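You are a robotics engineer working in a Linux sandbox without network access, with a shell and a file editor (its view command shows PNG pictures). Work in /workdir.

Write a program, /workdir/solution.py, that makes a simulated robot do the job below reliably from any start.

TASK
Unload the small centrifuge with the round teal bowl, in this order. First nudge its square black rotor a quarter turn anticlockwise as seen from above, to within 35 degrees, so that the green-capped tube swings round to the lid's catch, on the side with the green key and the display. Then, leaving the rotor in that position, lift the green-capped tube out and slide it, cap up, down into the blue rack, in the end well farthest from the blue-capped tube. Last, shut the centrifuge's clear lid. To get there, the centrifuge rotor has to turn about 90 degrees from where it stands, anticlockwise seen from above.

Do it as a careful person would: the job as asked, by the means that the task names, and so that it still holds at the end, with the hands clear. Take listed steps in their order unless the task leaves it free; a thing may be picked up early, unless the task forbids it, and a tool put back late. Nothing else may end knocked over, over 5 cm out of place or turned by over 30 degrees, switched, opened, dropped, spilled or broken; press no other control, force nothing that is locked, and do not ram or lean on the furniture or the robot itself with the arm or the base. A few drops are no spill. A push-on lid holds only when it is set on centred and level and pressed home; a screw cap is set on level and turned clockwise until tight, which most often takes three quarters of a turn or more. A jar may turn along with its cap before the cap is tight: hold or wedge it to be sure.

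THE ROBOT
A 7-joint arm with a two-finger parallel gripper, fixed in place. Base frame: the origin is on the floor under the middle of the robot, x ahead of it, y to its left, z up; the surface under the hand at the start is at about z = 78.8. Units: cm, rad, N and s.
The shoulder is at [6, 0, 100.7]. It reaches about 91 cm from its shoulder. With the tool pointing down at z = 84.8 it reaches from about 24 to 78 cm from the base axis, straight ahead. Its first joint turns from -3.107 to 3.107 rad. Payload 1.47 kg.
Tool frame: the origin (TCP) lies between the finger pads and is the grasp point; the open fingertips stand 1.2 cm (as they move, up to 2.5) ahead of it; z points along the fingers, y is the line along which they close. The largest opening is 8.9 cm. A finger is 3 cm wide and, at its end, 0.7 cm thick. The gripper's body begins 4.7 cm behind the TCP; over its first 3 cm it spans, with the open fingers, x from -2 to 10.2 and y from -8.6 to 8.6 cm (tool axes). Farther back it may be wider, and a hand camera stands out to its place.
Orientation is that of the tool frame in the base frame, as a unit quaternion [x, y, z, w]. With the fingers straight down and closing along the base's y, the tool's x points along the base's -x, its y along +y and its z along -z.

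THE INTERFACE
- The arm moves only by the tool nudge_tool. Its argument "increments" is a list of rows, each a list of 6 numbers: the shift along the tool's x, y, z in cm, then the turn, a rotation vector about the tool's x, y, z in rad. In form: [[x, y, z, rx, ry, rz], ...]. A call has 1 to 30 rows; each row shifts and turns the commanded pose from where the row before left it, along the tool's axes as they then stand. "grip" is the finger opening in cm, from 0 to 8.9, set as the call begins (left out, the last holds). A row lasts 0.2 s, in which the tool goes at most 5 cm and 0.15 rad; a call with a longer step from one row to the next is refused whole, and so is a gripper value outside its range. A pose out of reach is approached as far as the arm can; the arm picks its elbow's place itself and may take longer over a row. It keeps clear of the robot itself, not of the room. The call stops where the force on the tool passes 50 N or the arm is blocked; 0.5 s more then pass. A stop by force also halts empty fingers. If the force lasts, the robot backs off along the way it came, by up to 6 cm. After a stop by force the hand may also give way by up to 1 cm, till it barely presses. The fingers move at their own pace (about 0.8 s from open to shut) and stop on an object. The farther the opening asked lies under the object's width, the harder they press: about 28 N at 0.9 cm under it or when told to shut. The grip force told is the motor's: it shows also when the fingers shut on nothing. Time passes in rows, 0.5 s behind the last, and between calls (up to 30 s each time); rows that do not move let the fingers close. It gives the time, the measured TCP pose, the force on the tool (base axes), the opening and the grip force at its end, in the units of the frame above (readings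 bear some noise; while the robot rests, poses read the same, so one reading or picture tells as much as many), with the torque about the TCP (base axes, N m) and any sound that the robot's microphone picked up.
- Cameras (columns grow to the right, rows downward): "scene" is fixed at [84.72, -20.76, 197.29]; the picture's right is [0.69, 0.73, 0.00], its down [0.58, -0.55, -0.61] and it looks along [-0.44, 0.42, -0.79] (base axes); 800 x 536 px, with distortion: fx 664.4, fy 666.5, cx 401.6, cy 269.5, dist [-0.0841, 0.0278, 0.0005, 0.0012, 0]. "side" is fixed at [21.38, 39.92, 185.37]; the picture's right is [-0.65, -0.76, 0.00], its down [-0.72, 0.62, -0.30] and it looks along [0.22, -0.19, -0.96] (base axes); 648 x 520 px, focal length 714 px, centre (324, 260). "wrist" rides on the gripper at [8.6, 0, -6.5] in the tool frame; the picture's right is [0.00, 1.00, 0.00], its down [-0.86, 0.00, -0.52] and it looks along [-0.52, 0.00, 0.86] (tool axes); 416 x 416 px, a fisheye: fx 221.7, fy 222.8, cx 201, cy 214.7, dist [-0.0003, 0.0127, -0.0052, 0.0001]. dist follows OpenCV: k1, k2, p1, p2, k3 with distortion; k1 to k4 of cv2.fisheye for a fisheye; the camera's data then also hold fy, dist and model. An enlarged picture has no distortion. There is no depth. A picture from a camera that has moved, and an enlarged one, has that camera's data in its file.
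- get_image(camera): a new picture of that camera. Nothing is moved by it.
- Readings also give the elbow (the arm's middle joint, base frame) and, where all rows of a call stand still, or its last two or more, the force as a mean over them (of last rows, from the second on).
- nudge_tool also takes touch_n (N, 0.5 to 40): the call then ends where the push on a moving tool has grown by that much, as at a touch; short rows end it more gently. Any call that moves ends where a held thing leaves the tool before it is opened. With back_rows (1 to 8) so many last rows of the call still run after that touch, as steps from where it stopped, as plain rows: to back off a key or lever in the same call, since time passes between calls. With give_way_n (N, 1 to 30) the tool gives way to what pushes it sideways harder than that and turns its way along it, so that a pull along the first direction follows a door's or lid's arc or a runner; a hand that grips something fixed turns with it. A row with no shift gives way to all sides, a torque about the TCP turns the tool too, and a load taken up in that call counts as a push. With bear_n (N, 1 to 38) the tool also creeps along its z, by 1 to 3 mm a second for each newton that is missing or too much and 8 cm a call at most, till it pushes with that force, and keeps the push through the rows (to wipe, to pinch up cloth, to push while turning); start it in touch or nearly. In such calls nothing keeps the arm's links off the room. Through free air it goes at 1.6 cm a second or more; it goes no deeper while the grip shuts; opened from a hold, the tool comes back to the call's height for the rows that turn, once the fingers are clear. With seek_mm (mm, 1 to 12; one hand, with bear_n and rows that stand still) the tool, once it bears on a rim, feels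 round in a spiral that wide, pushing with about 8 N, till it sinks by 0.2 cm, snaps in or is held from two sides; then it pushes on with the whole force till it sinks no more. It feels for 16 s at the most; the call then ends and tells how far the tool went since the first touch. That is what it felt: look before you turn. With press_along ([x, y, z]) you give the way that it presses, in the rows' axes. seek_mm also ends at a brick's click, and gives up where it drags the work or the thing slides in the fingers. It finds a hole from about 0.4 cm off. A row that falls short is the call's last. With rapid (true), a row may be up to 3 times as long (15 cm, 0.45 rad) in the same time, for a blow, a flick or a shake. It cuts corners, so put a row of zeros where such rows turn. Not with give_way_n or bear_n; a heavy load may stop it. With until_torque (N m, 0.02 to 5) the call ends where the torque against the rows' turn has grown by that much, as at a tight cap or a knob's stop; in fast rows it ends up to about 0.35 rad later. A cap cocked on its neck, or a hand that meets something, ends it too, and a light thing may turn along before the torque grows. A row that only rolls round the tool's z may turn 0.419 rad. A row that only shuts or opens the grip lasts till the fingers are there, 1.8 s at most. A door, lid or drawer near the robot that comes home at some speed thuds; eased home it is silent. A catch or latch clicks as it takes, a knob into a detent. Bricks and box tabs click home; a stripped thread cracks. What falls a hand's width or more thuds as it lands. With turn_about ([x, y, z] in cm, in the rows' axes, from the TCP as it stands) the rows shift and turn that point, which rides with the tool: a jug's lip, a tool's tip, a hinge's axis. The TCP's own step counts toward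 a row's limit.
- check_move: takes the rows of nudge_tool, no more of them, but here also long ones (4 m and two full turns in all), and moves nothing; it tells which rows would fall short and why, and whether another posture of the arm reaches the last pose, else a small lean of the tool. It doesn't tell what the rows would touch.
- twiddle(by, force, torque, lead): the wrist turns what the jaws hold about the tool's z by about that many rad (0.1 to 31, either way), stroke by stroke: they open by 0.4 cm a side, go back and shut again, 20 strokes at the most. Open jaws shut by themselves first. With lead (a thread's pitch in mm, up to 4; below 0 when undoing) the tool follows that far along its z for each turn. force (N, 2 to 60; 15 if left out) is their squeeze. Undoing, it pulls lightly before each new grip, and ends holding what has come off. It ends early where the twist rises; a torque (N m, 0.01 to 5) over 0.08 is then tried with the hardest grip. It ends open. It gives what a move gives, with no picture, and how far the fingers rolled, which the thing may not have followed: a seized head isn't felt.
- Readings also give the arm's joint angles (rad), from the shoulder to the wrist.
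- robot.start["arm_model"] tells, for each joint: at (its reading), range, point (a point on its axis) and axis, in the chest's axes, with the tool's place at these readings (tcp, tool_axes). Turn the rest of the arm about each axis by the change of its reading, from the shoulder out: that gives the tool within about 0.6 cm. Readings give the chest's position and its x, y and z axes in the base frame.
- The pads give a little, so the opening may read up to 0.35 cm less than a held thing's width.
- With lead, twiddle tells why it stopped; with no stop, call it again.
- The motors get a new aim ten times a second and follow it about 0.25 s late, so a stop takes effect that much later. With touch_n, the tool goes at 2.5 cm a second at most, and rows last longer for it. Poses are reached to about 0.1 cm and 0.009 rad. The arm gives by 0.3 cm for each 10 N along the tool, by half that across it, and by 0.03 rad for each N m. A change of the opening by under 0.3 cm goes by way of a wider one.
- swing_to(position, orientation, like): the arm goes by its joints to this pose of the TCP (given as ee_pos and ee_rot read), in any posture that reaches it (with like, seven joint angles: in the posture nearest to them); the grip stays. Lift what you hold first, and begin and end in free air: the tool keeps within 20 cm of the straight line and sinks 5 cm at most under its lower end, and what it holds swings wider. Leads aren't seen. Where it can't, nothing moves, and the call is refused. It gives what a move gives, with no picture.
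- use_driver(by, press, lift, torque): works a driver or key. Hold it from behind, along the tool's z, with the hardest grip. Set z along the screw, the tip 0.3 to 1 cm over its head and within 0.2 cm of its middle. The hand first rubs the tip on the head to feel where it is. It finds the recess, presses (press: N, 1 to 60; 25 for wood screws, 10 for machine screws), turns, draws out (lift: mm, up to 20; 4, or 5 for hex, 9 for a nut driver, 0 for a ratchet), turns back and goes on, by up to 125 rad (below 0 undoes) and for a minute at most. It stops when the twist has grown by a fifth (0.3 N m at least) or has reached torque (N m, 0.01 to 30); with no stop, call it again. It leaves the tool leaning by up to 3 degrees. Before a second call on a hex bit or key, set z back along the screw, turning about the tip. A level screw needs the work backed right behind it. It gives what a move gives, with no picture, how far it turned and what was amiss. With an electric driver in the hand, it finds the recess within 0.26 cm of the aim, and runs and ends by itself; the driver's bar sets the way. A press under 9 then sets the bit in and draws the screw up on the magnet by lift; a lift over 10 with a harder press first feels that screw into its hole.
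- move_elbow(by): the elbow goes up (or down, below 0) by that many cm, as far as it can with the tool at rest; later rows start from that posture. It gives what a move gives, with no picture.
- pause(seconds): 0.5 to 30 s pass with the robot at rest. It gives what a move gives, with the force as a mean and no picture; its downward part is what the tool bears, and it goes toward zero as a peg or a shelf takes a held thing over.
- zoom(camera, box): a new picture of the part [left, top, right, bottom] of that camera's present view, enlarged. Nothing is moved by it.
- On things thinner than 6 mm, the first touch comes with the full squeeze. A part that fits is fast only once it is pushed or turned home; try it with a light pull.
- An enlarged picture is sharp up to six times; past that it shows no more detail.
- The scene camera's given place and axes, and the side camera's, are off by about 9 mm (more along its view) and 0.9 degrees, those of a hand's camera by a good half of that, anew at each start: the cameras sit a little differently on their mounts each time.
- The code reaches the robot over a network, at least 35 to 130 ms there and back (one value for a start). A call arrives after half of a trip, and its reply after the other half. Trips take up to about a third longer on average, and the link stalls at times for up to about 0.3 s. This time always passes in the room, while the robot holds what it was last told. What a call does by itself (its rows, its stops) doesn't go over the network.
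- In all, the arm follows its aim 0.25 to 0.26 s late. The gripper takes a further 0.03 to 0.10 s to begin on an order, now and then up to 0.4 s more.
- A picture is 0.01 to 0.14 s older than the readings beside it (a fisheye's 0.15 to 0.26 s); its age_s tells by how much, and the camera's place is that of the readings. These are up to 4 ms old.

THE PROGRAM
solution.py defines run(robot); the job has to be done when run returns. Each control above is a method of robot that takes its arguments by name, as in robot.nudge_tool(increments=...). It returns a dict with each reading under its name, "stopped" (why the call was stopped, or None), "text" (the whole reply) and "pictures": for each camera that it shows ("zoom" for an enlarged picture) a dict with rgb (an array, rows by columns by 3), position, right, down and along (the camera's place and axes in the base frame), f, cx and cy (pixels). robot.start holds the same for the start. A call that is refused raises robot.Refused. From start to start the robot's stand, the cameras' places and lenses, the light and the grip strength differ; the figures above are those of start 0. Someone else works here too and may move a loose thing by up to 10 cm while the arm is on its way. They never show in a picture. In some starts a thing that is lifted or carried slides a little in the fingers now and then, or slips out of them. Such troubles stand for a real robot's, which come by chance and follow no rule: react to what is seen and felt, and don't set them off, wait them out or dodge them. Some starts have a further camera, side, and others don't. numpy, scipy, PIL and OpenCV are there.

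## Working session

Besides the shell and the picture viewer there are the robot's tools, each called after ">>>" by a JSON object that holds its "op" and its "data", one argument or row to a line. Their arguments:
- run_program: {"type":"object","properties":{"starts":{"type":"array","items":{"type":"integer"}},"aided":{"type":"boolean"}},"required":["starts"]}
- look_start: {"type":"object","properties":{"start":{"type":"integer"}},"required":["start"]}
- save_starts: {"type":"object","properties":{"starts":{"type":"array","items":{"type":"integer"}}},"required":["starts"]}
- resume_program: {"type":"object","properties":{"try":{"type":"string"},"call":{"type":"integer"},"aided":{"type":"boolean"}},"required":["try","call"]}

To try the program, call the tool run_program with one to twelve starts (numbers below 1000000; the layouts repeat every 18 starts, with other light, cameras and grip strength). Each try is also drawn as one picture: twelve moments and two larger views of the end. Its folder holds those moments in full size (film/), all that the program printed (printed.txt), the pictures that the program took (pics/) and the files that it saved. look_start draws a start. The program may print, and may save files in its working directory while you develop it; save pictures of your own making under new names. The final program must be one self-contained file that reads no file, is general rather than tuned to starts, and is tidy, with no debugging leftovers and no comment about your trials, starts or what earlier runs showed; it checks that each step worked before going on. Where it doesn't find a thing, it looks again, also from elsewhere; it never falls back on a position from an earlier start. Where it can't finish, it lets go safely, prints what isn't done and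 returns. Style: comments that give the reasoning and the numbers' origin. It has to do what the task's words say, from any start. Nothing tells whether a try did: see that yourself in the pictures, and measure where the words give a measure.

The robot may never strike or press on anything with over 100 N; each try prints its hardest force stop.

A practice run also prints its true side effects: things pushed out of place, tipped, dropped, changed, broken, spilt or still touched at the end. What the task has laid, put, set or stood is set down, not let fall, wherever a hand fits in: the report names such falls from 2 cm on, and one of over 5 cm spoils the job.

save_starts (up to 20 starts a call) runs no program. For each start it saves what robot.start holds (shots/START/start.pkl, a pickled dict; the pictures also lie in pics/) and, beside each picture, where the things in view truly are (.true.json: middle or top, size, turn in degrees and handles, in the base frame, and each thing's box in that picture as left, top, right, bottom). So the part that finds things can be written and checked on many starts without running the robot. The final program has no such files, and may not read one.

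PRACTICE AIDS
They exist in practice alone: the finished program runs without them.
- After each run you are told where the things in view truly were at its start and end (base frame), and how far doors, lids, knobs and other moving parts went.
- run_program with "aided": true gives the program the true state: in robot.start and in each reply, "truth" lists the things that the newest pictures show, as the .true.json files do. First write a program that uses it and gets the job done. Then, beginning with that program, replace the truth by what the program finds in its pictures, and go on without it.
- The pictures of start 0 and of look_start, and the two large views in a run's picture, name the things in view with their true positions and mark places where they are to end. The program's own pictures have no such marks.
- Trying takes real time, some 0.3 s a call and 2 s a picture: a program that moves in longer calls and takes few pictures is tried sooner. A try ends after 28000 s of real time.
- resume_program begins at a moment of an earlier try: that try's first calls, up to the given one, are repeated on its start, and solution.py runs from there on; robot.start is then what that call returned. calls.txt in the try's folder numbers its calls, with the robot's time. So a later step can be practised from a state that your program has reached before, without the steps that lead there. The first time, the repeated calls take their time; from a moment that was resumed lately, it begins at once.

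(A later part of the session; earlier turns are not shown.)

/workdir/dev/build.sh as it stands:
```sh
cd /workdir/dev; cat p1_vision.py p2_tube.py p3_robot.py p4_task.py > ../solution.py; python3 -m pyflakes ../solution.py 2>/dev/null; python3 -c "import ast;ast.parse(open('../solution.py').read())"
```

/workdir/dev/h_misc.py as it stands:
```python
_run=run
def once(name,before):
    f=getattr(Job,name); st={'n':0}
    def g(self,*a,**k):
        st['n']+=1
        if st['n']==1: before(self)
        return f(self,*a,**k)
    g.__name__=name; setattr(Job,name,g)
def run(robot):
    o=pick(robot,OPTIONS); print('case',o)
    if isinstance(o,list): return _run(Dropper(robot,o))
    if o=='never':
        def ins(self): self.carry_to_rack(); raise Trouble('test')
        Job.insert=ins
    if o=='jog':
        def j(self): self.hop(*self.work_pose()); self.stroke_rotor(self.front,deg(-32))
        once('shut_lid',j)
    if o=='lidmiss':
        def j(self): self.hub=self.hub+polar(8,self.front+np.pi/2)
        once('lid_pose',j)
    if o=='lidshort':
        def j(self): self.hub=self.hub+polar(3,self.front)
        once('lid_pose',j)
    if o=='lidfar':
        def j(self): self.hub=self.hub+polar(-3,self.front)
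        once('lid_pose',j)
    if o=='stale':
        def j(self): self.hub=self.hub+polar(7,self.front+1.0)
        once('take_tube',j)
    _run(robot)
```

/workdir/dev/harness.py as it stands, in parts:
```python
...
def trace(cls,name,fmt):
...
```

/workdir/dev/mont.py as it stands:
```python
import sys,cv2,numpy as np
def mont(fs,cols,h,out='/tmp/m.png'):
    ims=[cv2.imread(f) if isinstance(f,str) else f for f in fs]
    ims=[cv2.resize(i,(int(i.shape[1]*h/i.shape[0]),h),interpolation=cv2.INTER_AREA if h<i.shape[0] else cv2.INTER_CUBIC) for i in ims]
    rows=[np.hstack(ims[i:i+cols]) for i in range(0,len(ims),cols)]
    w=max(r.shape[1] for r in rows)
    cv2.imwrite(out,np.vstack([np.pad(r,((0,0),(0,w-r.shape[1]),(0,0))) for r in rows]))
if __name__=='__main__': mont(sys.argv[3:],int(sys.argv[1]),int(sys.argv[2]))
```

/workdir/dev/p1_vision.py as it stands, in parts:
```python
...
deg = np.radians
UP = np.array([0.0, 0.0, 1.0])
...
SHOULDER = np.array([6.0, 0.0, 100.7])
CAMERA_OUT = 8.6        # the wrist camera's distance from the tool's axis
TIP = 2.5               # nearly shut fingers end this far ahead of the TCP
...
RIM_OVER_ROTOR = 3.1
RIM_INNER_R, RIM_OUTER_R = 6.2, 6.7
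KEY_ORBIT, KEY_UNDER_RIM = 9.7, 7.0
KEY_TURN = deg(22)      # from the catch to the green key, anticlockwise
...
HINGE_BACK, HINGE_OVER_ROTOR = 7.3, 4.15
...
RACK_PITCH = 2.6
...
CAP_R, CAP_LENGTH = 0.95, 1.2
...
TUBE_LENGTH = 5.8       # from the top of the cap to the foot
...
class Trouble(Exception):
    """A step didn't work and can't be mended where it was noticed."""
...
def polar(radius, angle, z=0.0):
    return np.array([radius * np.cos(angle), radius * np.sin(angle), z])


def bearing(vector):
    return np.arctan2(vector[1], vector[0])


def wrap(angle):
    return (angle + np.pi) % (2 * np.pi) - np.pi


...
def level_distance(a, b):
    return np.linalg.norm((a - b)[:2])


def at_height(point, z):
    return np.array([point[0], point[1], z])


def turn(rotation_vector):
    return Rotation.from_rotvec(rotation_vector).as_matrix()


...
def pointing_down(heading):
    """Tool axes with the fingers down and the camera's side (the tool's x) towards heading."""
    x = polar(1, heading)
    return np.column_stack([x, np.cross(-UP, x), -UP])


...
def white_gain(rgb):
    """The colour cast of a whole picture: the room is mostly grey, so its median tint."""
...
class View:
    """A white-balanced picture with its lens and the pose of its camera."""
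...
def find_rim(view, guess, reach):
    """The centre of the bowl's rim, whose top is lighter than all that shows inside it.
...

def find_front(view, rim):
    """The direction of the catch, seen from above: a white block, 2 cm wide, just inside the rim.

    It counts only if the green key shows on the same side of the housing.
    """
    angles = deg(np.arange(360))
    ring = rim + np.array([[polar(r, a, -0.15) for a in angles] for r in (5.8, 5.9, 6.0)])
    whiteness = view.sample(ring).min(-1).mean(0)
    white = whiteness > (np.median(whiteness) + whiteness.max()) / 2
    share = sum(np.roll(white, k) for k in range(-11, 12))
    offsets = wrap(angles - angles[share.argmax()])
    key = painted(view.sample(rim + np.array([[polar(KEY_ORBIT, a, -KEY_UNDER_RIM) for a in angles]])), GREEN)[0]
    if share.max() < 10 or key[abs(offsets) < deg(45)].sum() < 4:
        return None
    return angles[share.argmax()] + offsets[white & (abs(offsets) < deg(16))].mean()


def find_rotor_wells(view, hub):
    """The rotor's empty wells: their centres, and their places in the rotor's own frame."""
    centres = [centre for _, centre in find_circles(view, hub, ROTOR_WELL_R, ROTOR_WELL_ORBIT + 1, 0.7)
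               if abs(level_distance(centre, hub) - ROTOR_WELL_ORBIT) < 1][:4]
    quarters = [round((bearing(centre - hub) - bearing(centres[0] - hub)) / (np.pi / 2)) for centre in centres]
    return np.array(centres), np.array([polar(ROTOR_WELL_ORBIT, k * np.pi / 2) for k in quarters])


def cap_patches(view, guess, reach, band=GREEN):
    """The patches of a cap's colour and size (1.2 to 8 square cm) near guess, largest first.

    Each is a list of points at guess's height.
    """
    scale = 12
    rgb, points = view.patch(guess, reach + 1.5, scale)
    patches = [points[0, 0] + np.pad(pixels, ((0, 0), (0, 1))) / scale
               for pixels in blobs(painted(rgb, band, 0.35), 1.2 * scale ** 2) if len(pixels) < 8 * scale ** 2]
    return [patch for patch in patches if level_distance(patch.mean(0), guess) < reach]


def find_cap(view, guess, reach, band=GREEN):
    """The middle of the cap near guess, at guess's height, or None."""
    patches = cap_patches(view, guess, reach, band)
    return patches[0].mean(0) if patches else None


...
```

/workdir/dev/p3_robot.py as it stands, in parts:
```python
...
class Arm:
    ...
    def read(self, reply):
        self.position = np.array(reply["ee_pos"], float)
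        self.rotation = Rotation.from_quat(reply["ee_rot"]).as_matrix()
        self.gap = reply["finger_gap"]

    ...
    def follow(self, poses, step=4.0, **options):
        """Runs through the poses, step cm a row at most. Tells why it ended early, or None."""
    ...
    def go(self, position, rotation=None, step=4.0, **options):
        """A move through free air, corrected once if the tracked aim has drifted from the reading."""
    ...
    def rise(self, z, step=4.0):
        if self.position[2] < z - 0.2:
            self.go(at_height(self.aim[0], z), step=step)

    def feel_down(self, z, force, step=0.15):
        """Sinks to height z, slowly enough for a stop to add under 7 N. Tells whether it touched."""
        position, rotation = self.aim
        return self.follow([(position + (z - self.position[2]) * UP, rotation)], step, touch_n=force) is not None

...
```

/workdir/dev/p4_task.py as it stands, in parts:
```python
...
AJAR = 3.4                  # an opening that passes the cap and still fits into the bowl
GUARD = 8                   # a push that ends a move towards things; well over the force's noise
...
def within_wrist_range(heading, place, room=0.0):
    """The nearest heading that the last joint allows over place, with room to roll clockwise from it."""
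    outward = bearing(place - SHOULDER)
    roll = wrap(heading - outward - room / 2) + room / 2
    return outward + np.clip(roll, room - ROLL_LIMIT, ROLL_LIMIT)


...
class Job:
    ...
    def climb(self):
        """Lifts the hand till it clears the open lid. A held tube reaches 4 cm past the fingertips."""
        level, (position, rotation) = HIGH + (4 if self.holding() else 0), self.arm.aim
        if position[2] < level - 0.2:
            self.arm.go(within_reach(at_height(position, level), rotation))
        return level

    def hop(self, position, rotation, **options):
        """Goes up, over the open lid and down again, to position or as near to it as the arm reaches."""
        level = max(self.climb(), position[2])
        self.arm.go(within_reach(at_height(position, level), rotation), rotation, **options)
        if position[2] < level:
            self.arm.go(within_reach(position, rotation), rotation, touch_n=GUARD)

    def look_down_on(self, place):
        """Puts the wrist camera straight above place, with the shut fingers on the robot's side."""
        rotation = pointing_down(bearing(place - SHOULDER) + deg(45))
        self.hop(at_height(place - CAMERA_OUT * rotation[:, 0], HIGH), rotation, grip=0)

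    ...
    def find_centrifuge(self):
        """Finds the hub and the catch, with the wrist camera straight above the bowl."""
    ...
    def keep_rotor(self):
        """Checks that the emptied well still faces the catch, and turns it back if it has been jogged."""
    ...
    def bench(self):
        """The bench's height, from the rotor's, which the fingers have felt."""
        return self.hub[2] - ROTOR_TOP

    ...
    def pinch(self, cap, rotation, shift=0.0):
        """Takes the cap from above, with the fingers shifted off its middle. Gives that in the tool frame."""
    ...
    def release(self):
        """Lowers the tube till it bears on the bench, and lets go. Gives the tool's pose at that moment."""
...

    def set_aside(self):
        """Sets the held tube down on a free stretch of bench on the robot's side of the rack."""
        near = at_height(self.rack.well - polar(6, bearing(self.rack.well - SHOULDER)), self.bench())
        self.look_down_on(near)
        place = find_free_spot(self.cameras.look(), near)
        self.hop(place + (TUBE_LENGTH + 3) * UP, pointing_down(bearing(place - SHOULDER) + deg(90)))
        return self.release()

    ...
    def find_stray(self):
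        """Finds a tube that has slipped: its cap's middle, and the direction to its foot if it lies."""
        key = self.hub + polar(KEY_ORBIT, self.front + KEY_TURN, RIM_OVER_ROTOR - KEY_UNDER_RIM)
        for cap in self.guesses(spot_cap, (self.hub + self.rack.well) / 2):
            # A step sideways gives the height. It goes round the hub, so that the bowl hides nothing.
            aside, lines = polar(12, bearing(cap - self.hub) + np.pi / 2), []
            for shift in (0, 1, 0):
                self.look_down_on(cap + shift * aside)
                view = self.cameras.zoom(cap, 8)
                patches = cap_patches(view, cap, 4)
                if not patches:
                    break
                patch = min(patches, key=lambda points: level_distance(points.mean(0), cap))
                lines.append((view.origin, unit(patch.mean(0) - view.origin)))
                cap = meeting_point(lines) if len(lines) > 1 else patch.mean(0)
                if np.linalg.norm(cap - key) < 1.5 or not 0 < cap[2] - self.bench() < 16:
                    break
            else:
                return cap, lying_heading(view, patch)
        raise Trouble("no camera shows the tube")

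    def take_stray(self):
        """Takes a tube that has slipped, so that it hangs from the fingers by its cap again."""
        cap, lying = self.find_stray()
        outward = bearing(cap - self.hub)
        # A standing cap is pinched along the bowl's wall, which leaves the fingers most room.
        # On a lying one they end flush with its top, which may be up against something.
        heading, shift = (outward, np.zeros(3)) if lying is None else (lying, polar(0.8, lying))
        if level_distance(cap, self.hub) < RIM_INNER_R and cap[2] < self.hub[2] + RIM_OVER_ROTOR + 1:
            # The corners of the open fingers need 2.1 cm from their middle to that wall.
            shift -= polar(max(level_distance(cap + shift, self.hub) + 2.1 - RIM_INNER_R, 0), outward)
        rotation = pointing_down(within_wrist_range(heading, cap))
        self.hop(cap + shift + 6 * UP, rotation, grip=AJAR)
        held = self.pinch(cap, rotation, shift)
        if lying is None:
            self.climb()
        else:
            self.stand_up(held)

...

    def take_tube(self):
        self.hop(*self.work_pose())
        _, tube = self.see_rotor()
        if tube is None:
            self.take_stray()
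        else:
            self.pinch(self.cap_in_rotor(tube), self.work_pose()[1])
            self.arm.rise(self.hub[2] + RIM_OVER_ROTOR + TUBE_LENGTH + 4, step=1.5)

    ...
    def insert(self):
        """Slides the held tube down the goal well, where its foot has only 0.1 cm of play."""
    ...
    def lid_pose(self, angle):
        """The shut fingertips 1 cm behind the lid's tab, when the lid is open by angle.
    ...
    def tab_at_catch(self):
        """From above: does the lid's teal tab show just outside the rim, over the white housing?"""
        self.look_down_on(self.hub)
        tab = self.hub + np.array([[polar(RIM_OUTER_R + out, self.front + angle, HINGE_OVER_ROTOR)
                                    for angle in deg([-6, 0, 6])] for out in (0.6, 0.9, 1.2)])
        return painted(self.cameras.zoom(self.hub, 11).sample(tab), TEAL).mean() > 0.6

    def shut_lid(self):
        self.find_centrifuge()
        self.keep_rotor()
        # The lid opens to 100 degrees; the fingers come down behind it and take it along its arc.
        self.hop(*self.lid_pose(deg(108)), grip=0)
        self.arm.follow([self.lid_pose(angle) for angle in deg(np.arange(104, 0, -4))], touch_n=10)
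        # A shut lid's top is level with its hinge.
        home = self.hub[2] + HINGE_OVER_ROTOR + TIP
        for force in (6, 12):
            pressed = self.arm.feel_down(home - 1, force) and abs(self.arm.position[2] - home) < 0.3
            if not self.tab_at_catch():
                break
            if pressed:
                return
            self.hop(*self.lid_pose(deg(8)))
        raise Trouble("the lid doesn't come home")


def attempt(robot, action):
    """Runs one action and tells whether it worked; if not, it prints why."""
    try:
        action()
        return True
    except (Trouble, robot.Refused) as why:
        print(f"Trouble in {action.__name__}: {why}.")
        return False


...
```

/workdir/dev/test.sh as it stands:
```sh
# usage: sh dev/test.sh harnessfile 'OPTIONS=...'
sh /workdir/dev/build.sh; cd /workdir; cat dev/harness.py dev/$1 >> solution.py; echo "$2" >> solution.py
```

```bash
cd /workdir/dev; python3 - <<'E'
s=open('p4_task.py').read()
old=s[s.index('    def take_stray('):s.index('    def take_tube(')]
new='''    def roomiest_grip(self, cap, lying):
        """The shift along a lying tube, and the heading, that keep the hand off the rack and the bowl."""
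        wells = [self.rack.well + polar(k * RACK_PITCH, self.rack.direction) for k in range(4)]

        def room(grip):
            shift, heading = grip
            fingers = [cap + shift + polar(side * (AJAR / 2 + 0.5), heading + np.pi / 2) for side in (-1, 1)]
            camera = cap + shift + polar(CAMERA_OUT, heading)
            # The rack reaches 2.8 cm from its wells. A gap of 3 cm is as good as any wider one.
            return min(3, *(level_distance(finger, well) - 2.8 for finger in fingers for well in wells),
                       *(level_distance(part, self.hub) - RIM_OUTER_R for part in (*fingers, camera)))

        # The fingers end flush with the cap's top or with the foot; either may be up against something.
        return max(((polar(along, lying), lying + flip) for along in (0.9, 3.7) for flip in (0, np.pi)), key=room)

    def take_stray(self):
        """Takes a tube that has slipped, so that it hangs from the fingers by its cap again."""
        cap, lying = self.find_stray()
        outward, out = bearing(cap - self.hub), level_distance(cap, self.hub)
        # A standing cap is pinched along the bowl's wall, which leaves the fingers most room.
        shift, heading = np.zeros(3), outward if lying is None else lying
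        if out < RIM_INNER_R and cap[2] < self.hub[2] + RIM_OVER_ROTOR + 1:
            # The corners of the open fingers need 2.1 cm from their middle to that wall.
            shift = polar(-max(out + 2.1 - RIM_INNER_R, 0), outward)
        elif lying is not None:
            shift, heading = self.roomiest_grip(cap, lying)
        rotation = pointing_down(within_wrist_range(heading, cap))
        self.hop(cap + shift + 6 * UP, rotation, grip=AJAR)
        held = self.pinch(cap, rotation, shift)
        if lying is None:
            self.climb()
        else:
            self.stand_up(held, heading - lying)

    def stand_up(self, held, flip):
        """Turns a tube that lies across the fingers, its foot on the camera's side unless flip is a half turn.

        The hand can lean by 45 degrees either way before it meets the bench. So the tube is laid down,
        taken with the hand leaning one way, stood up with it leaning the other way, and taken from above.
        """
        position, rotation = self.set_aside(flip)
        cap = at_height(position + rotation @ held, self.bench() + CAP_R)
        down = pointing_down(bearing(rotation[:, 0]) - flip)
        self.hop(cap + 6 * UP, down)
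        held = self.pinch(cap, down @ turn([0, deg(45), 0]))
        self.arm.rise(cap[2] + TUBE_LENGTH + 3)
        # A lying tube slopes by 2 degrees, because its cap is wider than its foot.
        leaning = down @ turn([0, deg(-43), 0])
        self.arm.go(cap + TUBE_LENGTH * UP - leaning @ held, leaning, touch_n=GUARD)
        position, rotation = self.release()
        self.pinch(position + rotation @ held, down)

'''
s=s.replace(old,new)
s=s.replace('''    def set_aside(self):
        """Sets the held tube down on a free stretch of bench on the robot's side of the rack."""''','''    def set_aside(self, flip=0.0):
        """Sets the held tube down on a free stretch of bench, on the robot's side of the rack."""''')
s=s.replace("pointing_down(bearing(place - SHOULDER) + deg(90)))\n        return self.release()","pointing_down(bearing(place - SHOULDER) + deg(90) - flip))\n        return self.release()")
old=s[s.index('    def shut_lid('):s.index('def attempt(')]
new='''    def shut_lid(self):
        self.find_centrifuge()
        if self.tab_at_catch():
            # The lid is down already, and only needs pressing.
            self.hop(*self.lid_pose(deg(8)))
        else:
            self.keep_rotor()
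            # The lid opens to 100 degrees; the fingers come down behind it and take it along its arc.
            self.hop(*self.lid_pose(deg(108)))
            self.arm.follow([self.lid_pose(angle) for angle in deg(np.arange(104, 0, -4))], touch_n=10)
        # A shut lid's top is level with its hinge.
        home = self.hub[2] + HINGE_OVER_ROTOR + TIP
        pressed = self.arm.feel_down(home - 1, 6) and abs(self.arm.position[2] - home) < 0.3
        self.look_down_on(self.hub)
        if not (pressed and self.tab_at_catch()):
            raise Trouble("the lid doesn't come home")


'''
s=s.replace(old,new)
s=s.replace('''        """From above: does the lid's teal tab show just outside the rim, over the white housing?"""
        self.look_down_on(self.hub)
''','''        """From above the bowl: does the lid's teal tab show just outside the rim, over the white housing?"""
''')
open('p4_task.py','w').write(s)
E
cd ..; sh dev/test.sh h_misc.py "OPTIONS=[[21],[23],[25],[18],'lidfar',[27],[20,12],[35],[40],[24],[16]]"
```

```text
(no output)
```

>>> {"op": "run_program", "data": {
  "starts": [0,1,2,4,5,7,10,11],
  "aided": true
}}

```text
start 0: the program ran to its end; ended at 219 s after 113 calls; force stops 0; side effects: none; picture: runs/025_start0/film.png
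truly, at the start (base frame, cm): centrifuge rotor middle [37.5, 37.5, 85.8], turned to 45.0 degrees (shut 0.0, open 360.0); blue rack fourth well top [55.8, 19.2, 79.2], turned -45.0 degrees; centrifuge lid middle [43.2, 43.3, 99.6], turned to 98.8 degrees (shut 0.0, open 100.0)
truly, at the end (base frame, cm): centrifuge rotor middle [37.5, 37.5, 85.8], turned to 136.5 degrees (shut 0.0, open 360.0); sample tube middle [55.9, 19.2, 82.0], turned -92.0 degrees; blue rack fourth well top [55.8, 19.2, 79.2], turned -45.0 degrees; centrifuge lid middle [37.1, 37.2, 91.5], turned to -0.0 degrees (shut 0.0, open 100.0); centrifuge start key middle [33.7, 28.6, 83.5], slid to -0.0 (shut 0.0, open 0.2); tube cap middle [50.3, 24.7, 84.4], turned -45.0 degrees; mini centrifuge middle [36.3, 36.4, 85.2], turned -45.0 degrees; sample tube middle [50.3, 24.7, 82.0], turned -45.0 degrees; tube cap middle [55.9, 19.2, 84.4], turned -92.0 degrees; blue tube rack middle [53.0, 21.9, 80.4], turned -45.0 degrees; mini centrifuge cord middle [36.2, 47.9, 80.2]; mini centrifuge plug middle [38.1, 53.7, 80.9], turned -46.0 degrees; narrow tube rack middle [51.7, 54.4, 82.0], turned -45.0 degrees; tube cap middle [68.3, 42.4, 85.7], turned -75.0 degrees
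truly, parts that move: centrifuge rotor turns from 0 (shut) to 360 (open) degrees: 45 at the start, 45 to 136.9 on the way, 136.5 at the end; centrifuge lid turns from 0 (shut) to 100 (open) degrees: 98.8 at the start, -0 to 98.9 on the way, -0 at the end; centrifuge start key slides from 0 (shut) to 2 (open) mm: -0 at the start, -0 to -0 on the way, -0 at the end; side clamp switch turns from 0 (shut) to 24 (open) degrees: -0 at the start, -0 to -0 on the way, -0 at the end; tube clamp switch turns from 0 (shut) to 24 (open) degrees: -0 at the start, -0 to -0 on the way, -0 at the end; clamp jaw slides from 0 (shut) to 7 (open) mm: -0 at the start, -0 to -0 on the way, -0 at the end
case [21]
DROP at [44.56, 26.31, 100.7]
Trouble in move_tube: the arm didn't get to [ 46.2  24.9 100.6]: the held thing left the tool.
  find_stray [44.73 26.3  84.22] None
  see_hold [-0.1  -0.04  0.81] [-0.11  0.03  6.61] z=89.81
Done: the rotor is turned, the tube stands in the rack and the lid is shut.

start 1: the program ran to its end; ended at 241 s after 141 calls; force stops 0; side effects: none; picture: runs/025_start1/film.png
truly, at the start (base frame, cm): centrifuge rotor middle [37.5, 44.6, 85.8], turned to 45.0 degrees (shut 0.0, open 360.0); sample tube middle [35.4, 46.7, 86.9], turned -45.0 degrees; blue rack fourth well top [55.8, 26.2, 79.2], turned -45.0 degrees; centrifuge lid middle [43.2, 50.3, 99.6], turned to 98.8 degrees (shut 0.0, open 100.0); tube cap middle [35.4, 46.7, 89.3], turned -45.0 degrees
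truly, at the end (base frame, cm): centrifuge rotor middle [37.5, 44.6, 85.8], turned to 135.9 degrees (shut 0.0, open 360.0); sample tube middle [55.9, 26.2, 82.0], turned -95.0 degrees; blue rack fourth well top [55.8, 26.2, 79.2], turned -45.0 degrees; centrifuge lid middle [37.1, 44.2, 91.5], turned to -0.0 degrees (shut 0.0, open 100.0); centrifuge start key middle [33.7, 35.7, 83.5], slid to -0.0 (shut 0.0, open 0.2); tube cap middle [50.3, 31.7, 84.4], turned -45.0 degrees; mini centrifuge middle [36.3, 43.4, 85.2], turned -45.0 degrees; sample tube middle [50.3, 31.7, 82.0], turned -45.0 degrees; tube cap middle [55.9, 26.2, 84.4], turned -95.0 degrees; blue tube rack middle [53.0, 29.0, 80.4], turned -45.0 degrees; mini centrifuge cord middle [36.2, 55.0, 80.2]; mini centrifuge plug middle [38.1, 60.8, 80.9], turned -46.0 degrees; tube cap middle [68.3, 49.5, 85.7], turned -75.0 degrees; narrow tube rack middle [51.7, 61.4, 82.0], turned -45.0 degrees
truly, parts that move: centrifuge rotor turns from 0 (shut) to 360 (open) degrees: 45 at the start, 45 to 137.8 on the way, 135.9 at the end; centrifuge lid turns from 0 (shut) to 100 (open) degrees: 98.8 at the start, -0 to 98.9 on the way, -0 at the end; centrifuge start key slides from 0 (shut) to 2 (open) mm: -0 at the start, -0 to -0 on the way, -0 at the end; side clamp switch turns from 0 (shut) to 24 (open) degrees: -0 at the start, -0 to -0 on the way, -0 at the end; tube clamp switch turns from 0 (shut) to 24 (open) degrees: -0 at the start, -0 to -0 on the way, -0 at the end; clamp jaw slides from 0 (shut) to 7 (open) mm: -0 at the start, -0 to -0 on the way, -0 at the end
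case [23]
DROP at [44.88, 33.47, 100.34]
Trouble in move_tube: the arm didn't get to [ 46.3  31.9 100.6]: the held thing left the tool.
  find_stray [44.81 33.72 84.11] None
  pinch [0.24 0.   1.09]
Done: the rotor is turned, the tube stands in the rack and the lid is shut.

start 2: the program ran to its end; ended at 209 s after 107 calls; force stops 0; side effects: none; picture: runs/025_start2/film.png
truly, at the start (base frame, cm): centrifuge rotor middle [33.9, 41.1, 85.8], turned to 45.0 degrees (shut 0.0, open 360.0); sample tube middle [31.8, 43.1, 86.9], turned -45.0 degrees; blue rack fourth well top [52.2, 22.7, 79.2], turned -45.0 degrees; centrifuge lid middle [39.7, 46.8, 99.6], turned to 98.8 degrees (shut 0.0, open 100.0); tube cap middle [31.8, 43.1, 89.3], turned -45.0 degrees; centrifuge start key middle [30.1, 32.1, 83.5], slid to -0.0 (shut 0.0, open 0.2); tube cap middle [46.7, 28.2, 84.4], turned -45.0 degrees; mini centrifuge middle [32.8, 39.9, 85.2], turned -45.0 degrees; sample tube middle [46.7, 28.2, 82.0], turned -45.0 degrees
truly, at the end (base frame, cm): centrifuge rotor middle [33.9, 41.0, 85.8], turned to 133.7 degrees (shut 0.0, open 360.0); sample tube middle [52.3, 22.7, 82.0], turned -101.0 degrees; blue rack fourth well top [52.2, 22.7, 79.2], turned -45.0 degrees; centrifuge lid middle [33.6, 40.7, 91.5], turned to -0.0 degrees (shut 0.0, open 100.0); centrifuge start key middle [30.1, 32.1, 83.5], slid to -0.0 (shut 0.0, open 0.2); tube cap middle [46.7, 28.2, 84.4], turned -45.0 degrees; mini centrifuge middle [32.8, 39.9, 85.2], turned -45.0 degrees; sample tube middle [46.7, 28.2, 82.0], turned -45.0 degrees; tube cap middle [52.3, 22.7, 84.4], turned -101.0 degrees; blue tube rack middle [49.5, 25.5, 80.4], turned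 -45.0 degrees; mini centrifuge cord middle [32.6, 51.5, 80.2]; mini centrifuge plug middle [34.6, 57.3, 80.9], turned -46.0 degrees; tube cap middle [64.7, 46.0, 85.7], turned -75.0 degrees; narrow tube rack middle [48.1, 57.9, 82.0], turned -45.0 degrees; tube cap middle [66.4, 47.6, 85.7], turned -50.0 degrees
truly, parts that move: centrifuge rotor turns from 0 (shut) to 360 (open) degrees: 45 at the start, 45 to 134 on the way, 133.7 at the end; centrifuge lid turns from 0 (shut) to 100 (open) degrees: 98.8 at the start, -0 to 98.9 on the way, -0 at the end; centrifuge start key slides from 0 (shut) to 2 (open) mm: -0 at the start, -0 to -0 on the way, -0 at the end; side clamp switch turns from 0 (shut) to 24 (open) degrees: -0 at the start, -0 to -0 on the way, -0 at the end; tube clamp switch turns from 0 (shut) to 24 (open) degrees: -0 at the start, -0 to -0 on the way, -0 at the end; clamp jaw slides from 0 (shut) to 7 (open) mm: -0 at the start, -0 to -0 on the way, -0 at the end
case [25]
DROP at [42.34, 28.36, 100.59]
Trouble in move_tube: the arm didn't get to [ 42.4  28.4 100.5]: the held thing left the tool.
  find_stray [42.29 28.31 84.31] None
Done: the rotor is turned, the tube stands in the rack and the lid is shut.

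start 4: the program ran to its end; ended at 446 s after 342 calls; force stops 0; side effects: none; picture: runs/025_start4/film.png
truly, at the start (base frame, cm): centrifuge rotor middle [37.5, 44.6, 85.8], turned to 45.0 degrees (shut 0.0, open 360.0); sample tube middle [35.4, 46.7, 86.9], turned -45.0 degrees; blue rack fourth well top [55.8, 26.2, 79.2], turned -45.0 degrees; centrifuge lid middle [43.2, 50.3, 99.6], turned to 98.8 degrees (shut 0.0, open 100.0); tube cap middle [35.4, 46.7, 89.3], turned -45.0 degrees; centrifuge start key middle [33.7, 35.7, 83.5], slid to -0.0 (shut 0.0, open 0.2)
truly, at the end (base frame, cm): centrifuge rotor middle [37.5, 44.6, 85.8], turned to 134.3 degrees (shut 0.0, open 360.0); sample tube middle [55.7, 26.2, 82.0], turned -3.0 degrees; blue rack fourth well top [55.7, 26.2, 79.2], turned -46.0 degrees; centrifuge lid middle [37.1, 44.2, 91.5], turned to -0.0 degrees (shut 0.0, open 100.0); centrifuge start key middle [33.7, 35.7, 83.5], slid to -0.0 (shut 0.0, open 0.2); mini centrifuge middle [36.3, 43.4, 85.2], turned -45.0 degrees; tube cap middle [50.2, 31.7, 84.4], turned -46.0 degrees; sample tube middle [50.2, 31.7, 82.0], turned -46.0 degrees; mini centrifuge cord middle [36.2, 55.0, 80.2]; mini centrifuge plug middle [38.1, 60.8, 80.9], turned -46.0 degrees; tube cap middle [55.7, 26.2, 84.4], turned -3.0 degrees; blue tube rack middle [53.0, 29.0, 80.4], turned -46.0 degrees; narrow tube rack middle [51.7, 61.4, 82.0], turned -45.0 degrees; side clamp switch middle [27.6, 65.6, 82.4], turned to -0.0 degrees (shut 0.0, open 24.0); tube cap middle [68.3, 49.5, 85.7], turned -75.0 degrees; tube clamp switch middle [24.6, 68.6, 82.4], turned to -0.0 degrees (shut 0.0, open 24.0)
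truly, parts that move: centrifuge rotor turns from 0 (shut) to 360 (open) degrees: 45 at the start, 45 to 134.5 on the way, 134.3 at the end; centrifuge lid turns from 0 (shut) to 100 (open) degrees: 98.8 at the start, -0 to 98.9 on the way, -0 at the end; centrifuge start key slides from 0 (shut) to 2 (open) mm: -0 at the start, -0 to -0 on the way, -0 at the end; side clamp switch turns from 0 (shut) to 24 (open) degrees: -0 at the start, -0 to -0 on the way, -0 at the end; tube clamp switch turns from 0 (shut) to 24 (open) degrees: -0 at the start, -0 to -0 on the way, -0 at the end; clamp jaw slides from 0 (shut) to 7 (open) mm: -0 at the start, -0 to -0 on the way, -0 at the end
case lidfar
  pinch [0.24 0.   1.24]
Trouble in shut_lid: the lid doesn't come home.
Trouble in shut_lid: no camera shows the centrifuge.
Trouble in shut_lid: the rotor's wells don't show.
Trouble in shut_lid: the rotor's wells don't show.
Not done: shutting the lid.

start 5: the program ran to its end; ended at 486 s after 245 calls; force stops 0; side effects: none; picture: runs/025_start5/film.png
truly, at the start (base frame, cm): centrifuge rotor middle [33.9, 41.0, 85.8], turned to 45.0 degrees (shut 0.0, open 360.0); sample tube middle [31.8, 43.1, 86.9], turned -45.0 degrees; blue rack fourth well top [52.3, 22.7, 79.2], turned -45.0 degrees; centrifuge lid middle [39.7, 46.8, 99.6], turned to 98.8 degrees (shut 0.0, open 100.0); tube cap middle [31.8, 43.1, 89.3], turned -45.0 degrees; centrifuge start key middle [30.1, 32.1, 83.5], slid to -0.0 (shut 0.0, open 0.2); mini centrifuge middle [32.8, 39.9, 85.2], turned -45.0 degrees
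truly, at the end (base frame, cm): centrifuge rotor middle [33.9, 41.0, 85.8], turned to 137.9 degrees (shut 0.0, open 360.0); sample tube middle [52.3, 22.7, 82.0], turned -112.0 degrees; blue rack fourth well top [52.3, 22.7, 79.2], turned -45.0 degrees; centrifuge lid middle [33.6, 40.7, 91.5], turned to -0.0 degrees (shut 0.0, open 100.0); centrifuge start key middle [30.1, 32.1, 83.5], slid to -0.0 (shut 0.0, open 0.2); tube cap middle [46.7, 28.2, 84.4], turned -45.0 degrees; mini centrifuge middle [32.8, 39.9, 85.2], turned -45.0 degrees; sample tube middle [46.7, 28.2, 82.0], turned -45.0 degrees; tube cap middle [52.3, 22.7, 84.4], turned -112.0 degrees; blue tube rack middle [49.5, 25.4, 80.4], turned -45.0 degrees; mini centrifuge cord middle [32.6, 51.4, 80.2]; mini centrifuge plug middle [34.6, 57.3, 80.9], turned -46.0 degrees; tube cap middle [64.7, 45.9, 85.7], turned -75.0 degrees; narrow tube rack middle [48.1, 57.9, 82.0], turned -45.0 degrees; tube cap middle [66.4, 47.6, 85.7], turned -50.0 degrees
truly, parts that move: centrifuge rotor turns from 0 (shut) to 360 (open) degrees: 45 at the start, 45 to 139.4 on the way, 137.9 at the end; centrifuge lid turns from 0 (shut) to 100 (open) degrees: 98.8 at the start, -0 to 98.9 on the way, -0 at the end; centrifuge start key slides from 0 (shut) to 2 (open) mm: -0 at the start, -0 to -0 on the way, -0 at the end; side clamp switch turns from 0 (shut) to 24 (open) degrees: -0 at the start, -0 to -0 on the way, -0 at the end; tube clamp switch turns from 0 (shut) to 24 (open) degrees: -0 at the start, -0 to -0 on the way, -0 at the end; clamp jaw slides from 0 (shut) to 7 (open) mm: -0 at the start, -0 to -0 on the way, -0 at the end
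case [27]
DROP at [44.05, 27.56, 100.51]
Trouble in move_tube: the arm didn't get to [ 52.4  22.6 100.6]: the held thing left the tool.
  find_stray [38.25 26.39 80.16] 24
  pinch [-1.   -0.    1.18]
  pinch [-0.76 -0.    1.9 ]
Trouble in move_tube: the fingers don't get hold of the tube.
  find_stray [48.61  8.97 80.11] 288
  pinch [-0.93 -0.    1.31]
  pinch [-0.77 -0.    1.9 ]
Done: the rotor is turned, the tube stands in the rack and the lid is shut.

start 7: the program ran to its end; ended at 302 s after 170 calls; force stops 0; side effects: blank was dropped, not set down; picture: runs/025_start7/film.png
truly, at the start (base frame, cm): centrifuge rotor middle [37.5, 44.6, 85.8], turned to 45.0 degrees (shut 0.0, open 360.0); sample tube middle [35.3, 46.7, 86.9], turned -45.0 degrees; blue rack fourth well top [55.8, 26.3, 79.2], turned -45.0 degrees; centrifuge lid middle [43.2, 50.3, 99.6], turned to 98.8 degrees (shut 0.0, open 100.0); tube cap middle [35.3, 46.7, 89.3], turned -45.0 degrees; centrifuge start key middle [33.6, 35.7, 83.5], slid to -0.0 (shut 0.0, open 0.2); tube cap middle [50.3, 31.8, 84.4], turned -45.0 degrees; mini centrifuge middle [36.3, 43.5, 85.2], turned -45.0 degrees; sample tube middle [50.3, 31.8, 82.0], turned -45.0 degrees; blue tube rack middle [53.0, 29.0, 80.4], turned -45.0 degrees
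truly, at the end (base frame, cm): centrifuge rotor middle [37.5, 44.6, 85.8], turned to 136.3 degrees (shut 0.0, open 360.0); sample tube middle [43.2, 35.7, 79.7], turned 54.0 degrees; blue rack fourth well top [55.8, 26.3, 79.2], turned -45.0 degrees; centrifuge lid middle [43.2, 50.4, 99.6], turned to 99.0 degrees (shut 0.0, open 100.0); tube cap middle [50.3, 31.8, 84.4], turned -45.0 degrees; centrifuge start key middle [33.6, 35.7, 83.5], slid to -0.0 (shut 0.0, open 0.2); sample tube middle [50.3, 31.8, 82.0], turned -45.0 degrees; mini centrifuge middle [36.3, 43.5, 85.2], turned -45.0 degrees; tube cap middle [45.1, 34.3, 79.7], turned 54.0 degrees; blue tube rack middle [53.0, 29.0, 80.4], turned -45.0 degrees; tube cap middle [68.2, 49.5, 85.7], turned -75.0 degrees; mini centrifuge cord middle [36.2, 55.0, 80.2]; tube cap middle [69.9, 51.2, 85.7], turned -50.0 degrees; sample tube middle [68.2, 49.5, 83.3], turned -75.0 degrees; mini centrifuge plug middle [38.1, 60.8, 80.9], turned -46.0 degrees; narrow tube rack middle [51.7, 61.5, 82.0], turned -45.0 degrees
truly, parts that move: centrifuge rotor turns from 0 (shut) to 360 (open) degrees: 45 at the start, 45 to 136.9 on the way, 136.3 at the end; centrifuge lid turns from 0 (shut) to 100 (open) degrees: 98.8 at the start, 98.8 to 99 on the way, 99 at the end; centrifuge start key slides from 0 (shut) to 2 (open) mm: -0 at the start, -0 to -0 on the way, -0 at the end; side clamp switch turns from 0 (shut) to 24 (open) degrees: -0 at the start, -0 to -0 on the way, -0 at the end; tube clamp switch turns from 0 (shut) to 24 (open) degrees: -0 at the start, -0 to -0 on the way, -0 at the end; clamp jaw slides from 0 (shut) to 7 (open) mm: -0 at the start, -0 to -0 on the way, -0 at the end
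case [20, 12]
DROP at [43.04, 35.03, 100.39]
Trouble in move_tube: the arm didn't get to [ 46.1  31.9 100.6]: the held thing left the tool.
  find_stray [45.05 34.32 79.92] 143
Trouble in move_tube: the fingers don't pass the cap.
  find_stray [45.09 34.29 79.83] 143
Trouble in move_tube: the fingers don't pass the cap.
  find_stray [45.06 34.33 79.93] 143
Trouble in move_tube: the fingers don't pass the cap.
Not done: moving the tube, shutting the lid.

start 10: the program ran to its end; ended at 226 s after 119 calls; force stops 0; side effects: none; picture: runs/025_start10/film.png
truly, at the start (base frame, cm): centrifuge rotor middle [33.9, 41.1, 85.8], turned to 45.0 degrees (shut 0.0, open 360.0); sample tube middle [31.8, 43.1, 86.9], turned -45.0 degrees; blue rack fourth well top [52.2, 22.7, 79.2], turned -45.0 degrees; centrifuge lid middle [39.7, 46.8, 99.6], turned to 98.8 degrees (shut 0.0, open 100.0)
truly, at the end (base frame, cm): centrifuge rotor middle [33.9, 41.0, 85.8], turned to 133.6 degrees (shut 0.0, open 360.0); sample tube middle [52.3, 22.7, 82.0], turned -104.0 degrees; blue rack fourth well top [52.2, 22.7, 79.2], turned -45.0 degrees; centrifuge lid middle [33.6, 40.7, 91.5], turned to -0.0 degrees (shut 0.0, open 100.0); centrifuge start key middle [30.1, 32.1, 83.5], slid to -0.0 (shut 0.0, open 0.2); tube cap middle [46.7, 28.2, 84.4], turned -45.0 degrees; mini centrifuge middle [32.8, 39.9, 85.2], turned -45.0 degrees; sample tube middle [46.7, 28.2, 82.0], turned -45.0 degrees; tube cap middle [52.3, 22.7, 84.4], turned -104.0 degrees; blue tube rack middle [49.5, 25.4, 80.4], turned -45.0 degrees; mini centrifuge cord middle [32.6, 51.5, 80.2]; mini centrifuge plug middle [34.6, 57.3, 80.9], turned -46.0 degrees; tube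 cap middle [64.7, 46.0, 85.7], turned -75.0 degrees; narrow tube rack middle [48.1, 57.9, 82.0], turned -45.0 degrees; tube cap middle [66.4, 47.6, 85.7], turned -50.0 degrees
truly, parts that move: centrifuge rotor turns from 0 (shut) to 360 (open) degrees: 45 at the start, 44.5 to 133.6 on the way, 133.6 at the end; centrifuge lid turns from 0 (shut) to 100 (open) degrees: 98.8 at the start, -0 to 98.9 on the way, -0 at the end; centrifuge start key slides from 0 (shut) to 2 (open) mm: -0 at the start, -0 to -0 on the way, -0 at the end; side clamp switch turns from 0 (shut) to 24 (open) degrees: -0 at the start, -0 to -0 on the way, -0 at the end; tube clamp switch turns from 0 (shut) to 24 (open) degrees: -0 at the start, -0 to -0 on the way, -0 at the end; clamp jaw slides from 0 (shut) to 7 (open) mm: -0 at the start, -0 to -0 on the way, -0 at the end
case [24]
DROP at [42.53, 28.6, 100.53]
Trouble in move_tube: the arm didn't get to [ 42.4  28.5 100.6]: the held thing left the tool.
  find_stray [42.34 28.68 84.08] None
Done: the rotor is turned, the tube stands in the rack and the lid is shut.

start 11: the program ran to its end; ended at 290 s after 136 calls; force stops 0; side effects: none; picture: runs/025_start11/film.png
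truly, at the start (base frame, cm): centrifuge rotor middle [33.9, 41.1, 85.8], turned to 45.0 degrees (shut 0.0, open 360.0); sample tube middle [31.8, 43.1, 86.9], turned -45.0 degrees; blue rack fourth well top [52.2, 22.7, 79.2], turned -45.0 degrees; centrifuge lid middle [39.7, 46.8, 99.6], turned to 98.8 degrees (shut 0.0, open 100.0); tube cap middle [31.8, 43.1, 89.3], turned -45.0 degrees; centrifuge start key middle [30.1, 32.1, 83.5], slid to -0.0 (shut 0.0, open 0.2); mini centrifuge middle [32.8, 39.9, 85.2], turned -45.0 degrees
truly, at the end (base frame, cm): centrifuge rotor middle [33.9, 41.0, 85.8], turned to 132.7 degrees (shut 0.0, open 360.0); sample tube middle [52.2, 22.7, 82.0], turned 141.0 degrees; blue rack fourth well top [52.2, 22.7, 79.2], turned -45.0 degrees; centrifuge lid middle [33.6, 40.7, 91.5], turned to -0.0 degrees (shut 0.0, open 100.0); centrifuge start key middle [30.1, 32.1, 83.5], slid to -0.0 (shut 0.0, open 0.2); tube cap middle [46.7, 28.2, 84.4], turned -45.0 degrees; mini centrifuge middle [32.8, 39.9, 85.2], turned -45.0 degrees; sample tube middle [46.7, 28.2, 82.0], turned -45.0 degrees; tube cap middle [52.2, 22.7, 84.4], turned 141.0 degrees; blue tube rack middle [49.5, 25.5, 80.4], turned -45.0 degrees; mini centrifuge cord middle [32.6, 51.5, 80.2]; mini centrifuge plug middle [34.6, 57.3, 80.9], turned -46.0 degrees; tube cap middle [64.7, 46.0, 85.7], turned -75.0 degrees; narrow tube rack middle [48.1, 57.9, 82.0], turned -45.0 degrees; tube cap middle [66.4, 47.6, 85.7], turned -50.0 degrees
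truly, parts that move: centrifuge rotor turns from 0 (shut) to 360 (open) degrees: 45 at the start, 44.9 to 133.3 on the way, 132.7 at the end; centrifuge lid turns from 0 (shut) to 100 (open) degrees: 98.8 at the start, -0 to 98.9 on the way, -0 at the end; centrifuge start key slides from 0 (shut) to 2 (open) mm: -0 at the start, -0 to -0 on the way, -0 at the end; side clamp switch turns from 0 (shut) to 24 (open) degrees: -0 at the start, -0 to -0 on the way, -0 at the end; tube clamp switch turns from 0 (shut) to 24 (open) degrees: -0 at the start, -0 to -0 on the way, -0 at the end; clamp jaw slides from 0 (shut) to 7 (open) mm: -0 at the start, -0 to -0 on the way, -0 at the end
case [16]
DROP at [36.26, 34.58, 100.46]
Trouble in move_tube: the arm didn't get to [ 42.4  28.5 100.6]: the held thing left the tool.
  find_stray [39.91 25.72 79.83] 104
  pinch [3.72 0.   1.52]
  pinch [-0.77  0.    1.92]
Done: the rotor is turned, the tube stands in the rack and the lid is shut.
```

```bash
cd /workdir; ls runs/025_start4/pics | tail -60 | grep png | tr '\n' ' '; python3 dev/mont.py 4 400 $(ls runs/025_start4/pics/*zoom*.png | tail -8)
```

```text
311_wrist.png 312_zoom.png 313_side.png 315_wrist.png 316_zoom.png 317_zoom.png 318_zoom.png 319_scene.png 322_wrist.png 324_wrist.png 325_zoom.png 326_side.png 328_wrist.png 329_zoom.png 335_zoom.png 336_scene.png 341_wrist.png 343_wrist.png 344_zoom.png 345_side.png 347_wrist.png 348_zoom.png 353_zoom.png 354_scene.png 359_wrist.png 361_wrist.png 362_zoom.png 363_side.png 366_wrist.png 367_zoom.png 
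```

View /tmp/m.png

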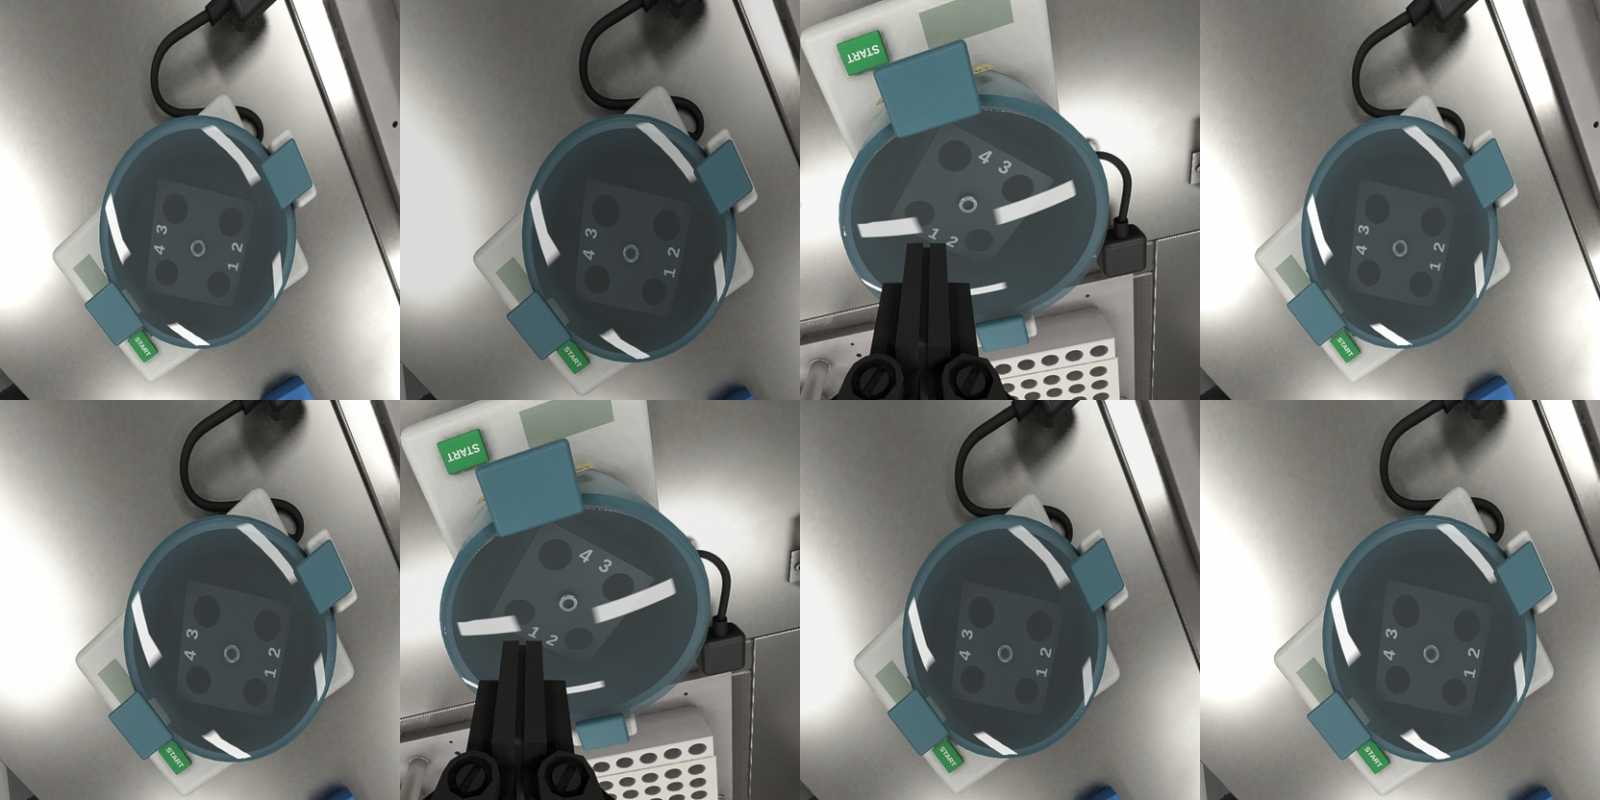

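```bash
cd /workdir/dev; python3 - <<'E'
s=open('p1_vision.py').read()
old=s[s.index('def find_front('):s.index('def find_rotor_wells(')]
s=s.replace(old,'')
s=s.replace('def cap_patches(','def small_patches(').replace('cap_patches(view','small_patches(view')
s=s.replace('''"""The patches of a cap's colour and size (1.2 to 8 square cm) near guess, largest first.''','''"""The patches of one colour and of a cap's or key's size (1.2 to 8 square cm) near guess, largest first.''')
s=s.replace('def find_cap(','''def find_front(view, rim):
    """The direction of the catch, or None. It is taken from the green key, which no lid covers."""
    for patch in small_patches(view, rim - KEY_UNDER_RIM * UP, KEY_ORBIT + 1):
        if level_distance(patch.mean(0), rim) > KEY_ORBIT - 1:
            return bearing(patch.mean(0) - rim) - KEY_TURN
    return None


def find_cap(''')
open('p1_vision.py','w').write(s)
s=open('p4_task.py').read()
s=s.replace('cap_patches(view','small_patches(view')
old=s[s.index('            camera = cap + shift + polar(CAMERA_OUT'):s.index('    def take_stray(')]
new='''            # Lower than the rim, the hand reaches 11 cm out on the camera's side and 6 cm on the other.
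            body = [cap + shift + polar(out, heading) for out in (11, 6, -6)]
            # The rack reaches 2.8 cm from its wells. A gap of 3 cm is as good as any wider one.
            return min(3, *(level_distance(finger, well) - 2.8 for finger in fingers for well in wells),
                       *(level_distance(part, self.hub) - RIM_OUTER_R for part in fingers + body))

        # The fingers end flush with the cap's top, its lower edge or the foot.
        return max(((polar(along, lying), lying + flip) for along in (0.9, -0.9, 3.7) for flip in (0, np.pi)), key=room)

'''
s=s.replace(old,new)
open('p4_task.py','w').write(s)
E
sh build.sh; cd ..; cat > dev/t7.py <<'E'
import glob,json,sys,numpy as np,cv2
sys.path.insert(0,'/workdir')
from solution import *
def load(f):
    d=json.load(open(f[:-4]+'.json')); d['rgb']=cv2.imread(f)[...,::-1]; return d
A=[];B=[]
for r in sorted(glob.glob('runs/01[5-9]_*')+glob.glob('runs/02*')):
    zs=sorted(glob.glob(r+'/pics/*zoom*.png')); ws=sorted(glob.glob(r+'/pics/*wrist*.png'))
    if not zs: continue
    g=white_gain(load(ws[0])['rgb'])
    for f,L in ((zs[0],A),(zs[-1],B)):
        v=View(load(f),g); rim=find_rim(v,at_height(v.origin,90.75),5)
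        if rim is None: L.append(np.nan); continue
        fr=find_front(v,rim); L.append(999 if fr is None else np.degrees(wrap(fr-deg(225))))
print(np.round(A,1)); print(np.round(B,1))
E
python3 dev/t7.py
```

```text
[ nan  0.2  0.3 -0.4  0.1 -0.   0.3  0.3 -0.5  0.1 -0.4 -0.8 -0.  -0.4
  0.2  0.1  0.4 -0.4 -0.4 -0.3 -0.2 -0.2  0.2  0.4  0.8 -0.6 -0.2 -0.1
 -0.4 -0.5 -0.1  0.7  0.3 -0.6 -0.2 -0.2 -0.4 -0.4 -0.1  0.4  0.7  0.1
  0.4 -0.6 -0.2 -0.1 -0.4 -0.6 -0.1 -0.   0.4  0.7 -0.6 -0.2 -0.2 -0.5
 -0.4  0.4  0.7  0.3 -0.5 -0.3 -0.1 -0.4 -0.6 -0.1  0.4  0.7  0.2  0.3
 -0.6 -0.1 -0.4 -0.4]
[-0.5 -0.   0.4  nan  0.   0.   0.3  0.2 -0.4  0.  -0.3 -0.5 -0.1 -0.2
  0.3 -0.1 -2.   0.3 -0.4 -0.3 -0.2  0.1  0.3  nan  nan  nan  nan  nan
  nan  nan  nan  0.6  0.2 -0.4 -0.2 -0.  -0.4  nan -0.2  0.2  0.5 -0.1
  nan -0.5 -0.1 -0.1 -0.5 -0.5 -0.4 -0.1  0.3  0.5 -0.5 -0.1  0.1 -0.5
 -0.6  nan  0.6  nan -0.5 -0.2 -0.1 -0.5  nan -0.4  0.2  0.7 -0.   0.4
 -0.5  0.  -0.8  nan]
```

```bash
cd /workdir; cat >> dev/harness.py <<'E'
trace(Arm,'feel_down',lambda s,a,k,r:f'depth {a[0]+3.3-s.position[2]:.2f}' if a[1]==6 and a[0]<88 else '')
E
sh dev/test.sh h_misc.py "OPTIONS=[[21],'none',[25],'none','lidfar',[27],[20,12],[35],[40],[24],[16]]"
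```

```text
(no output)
```

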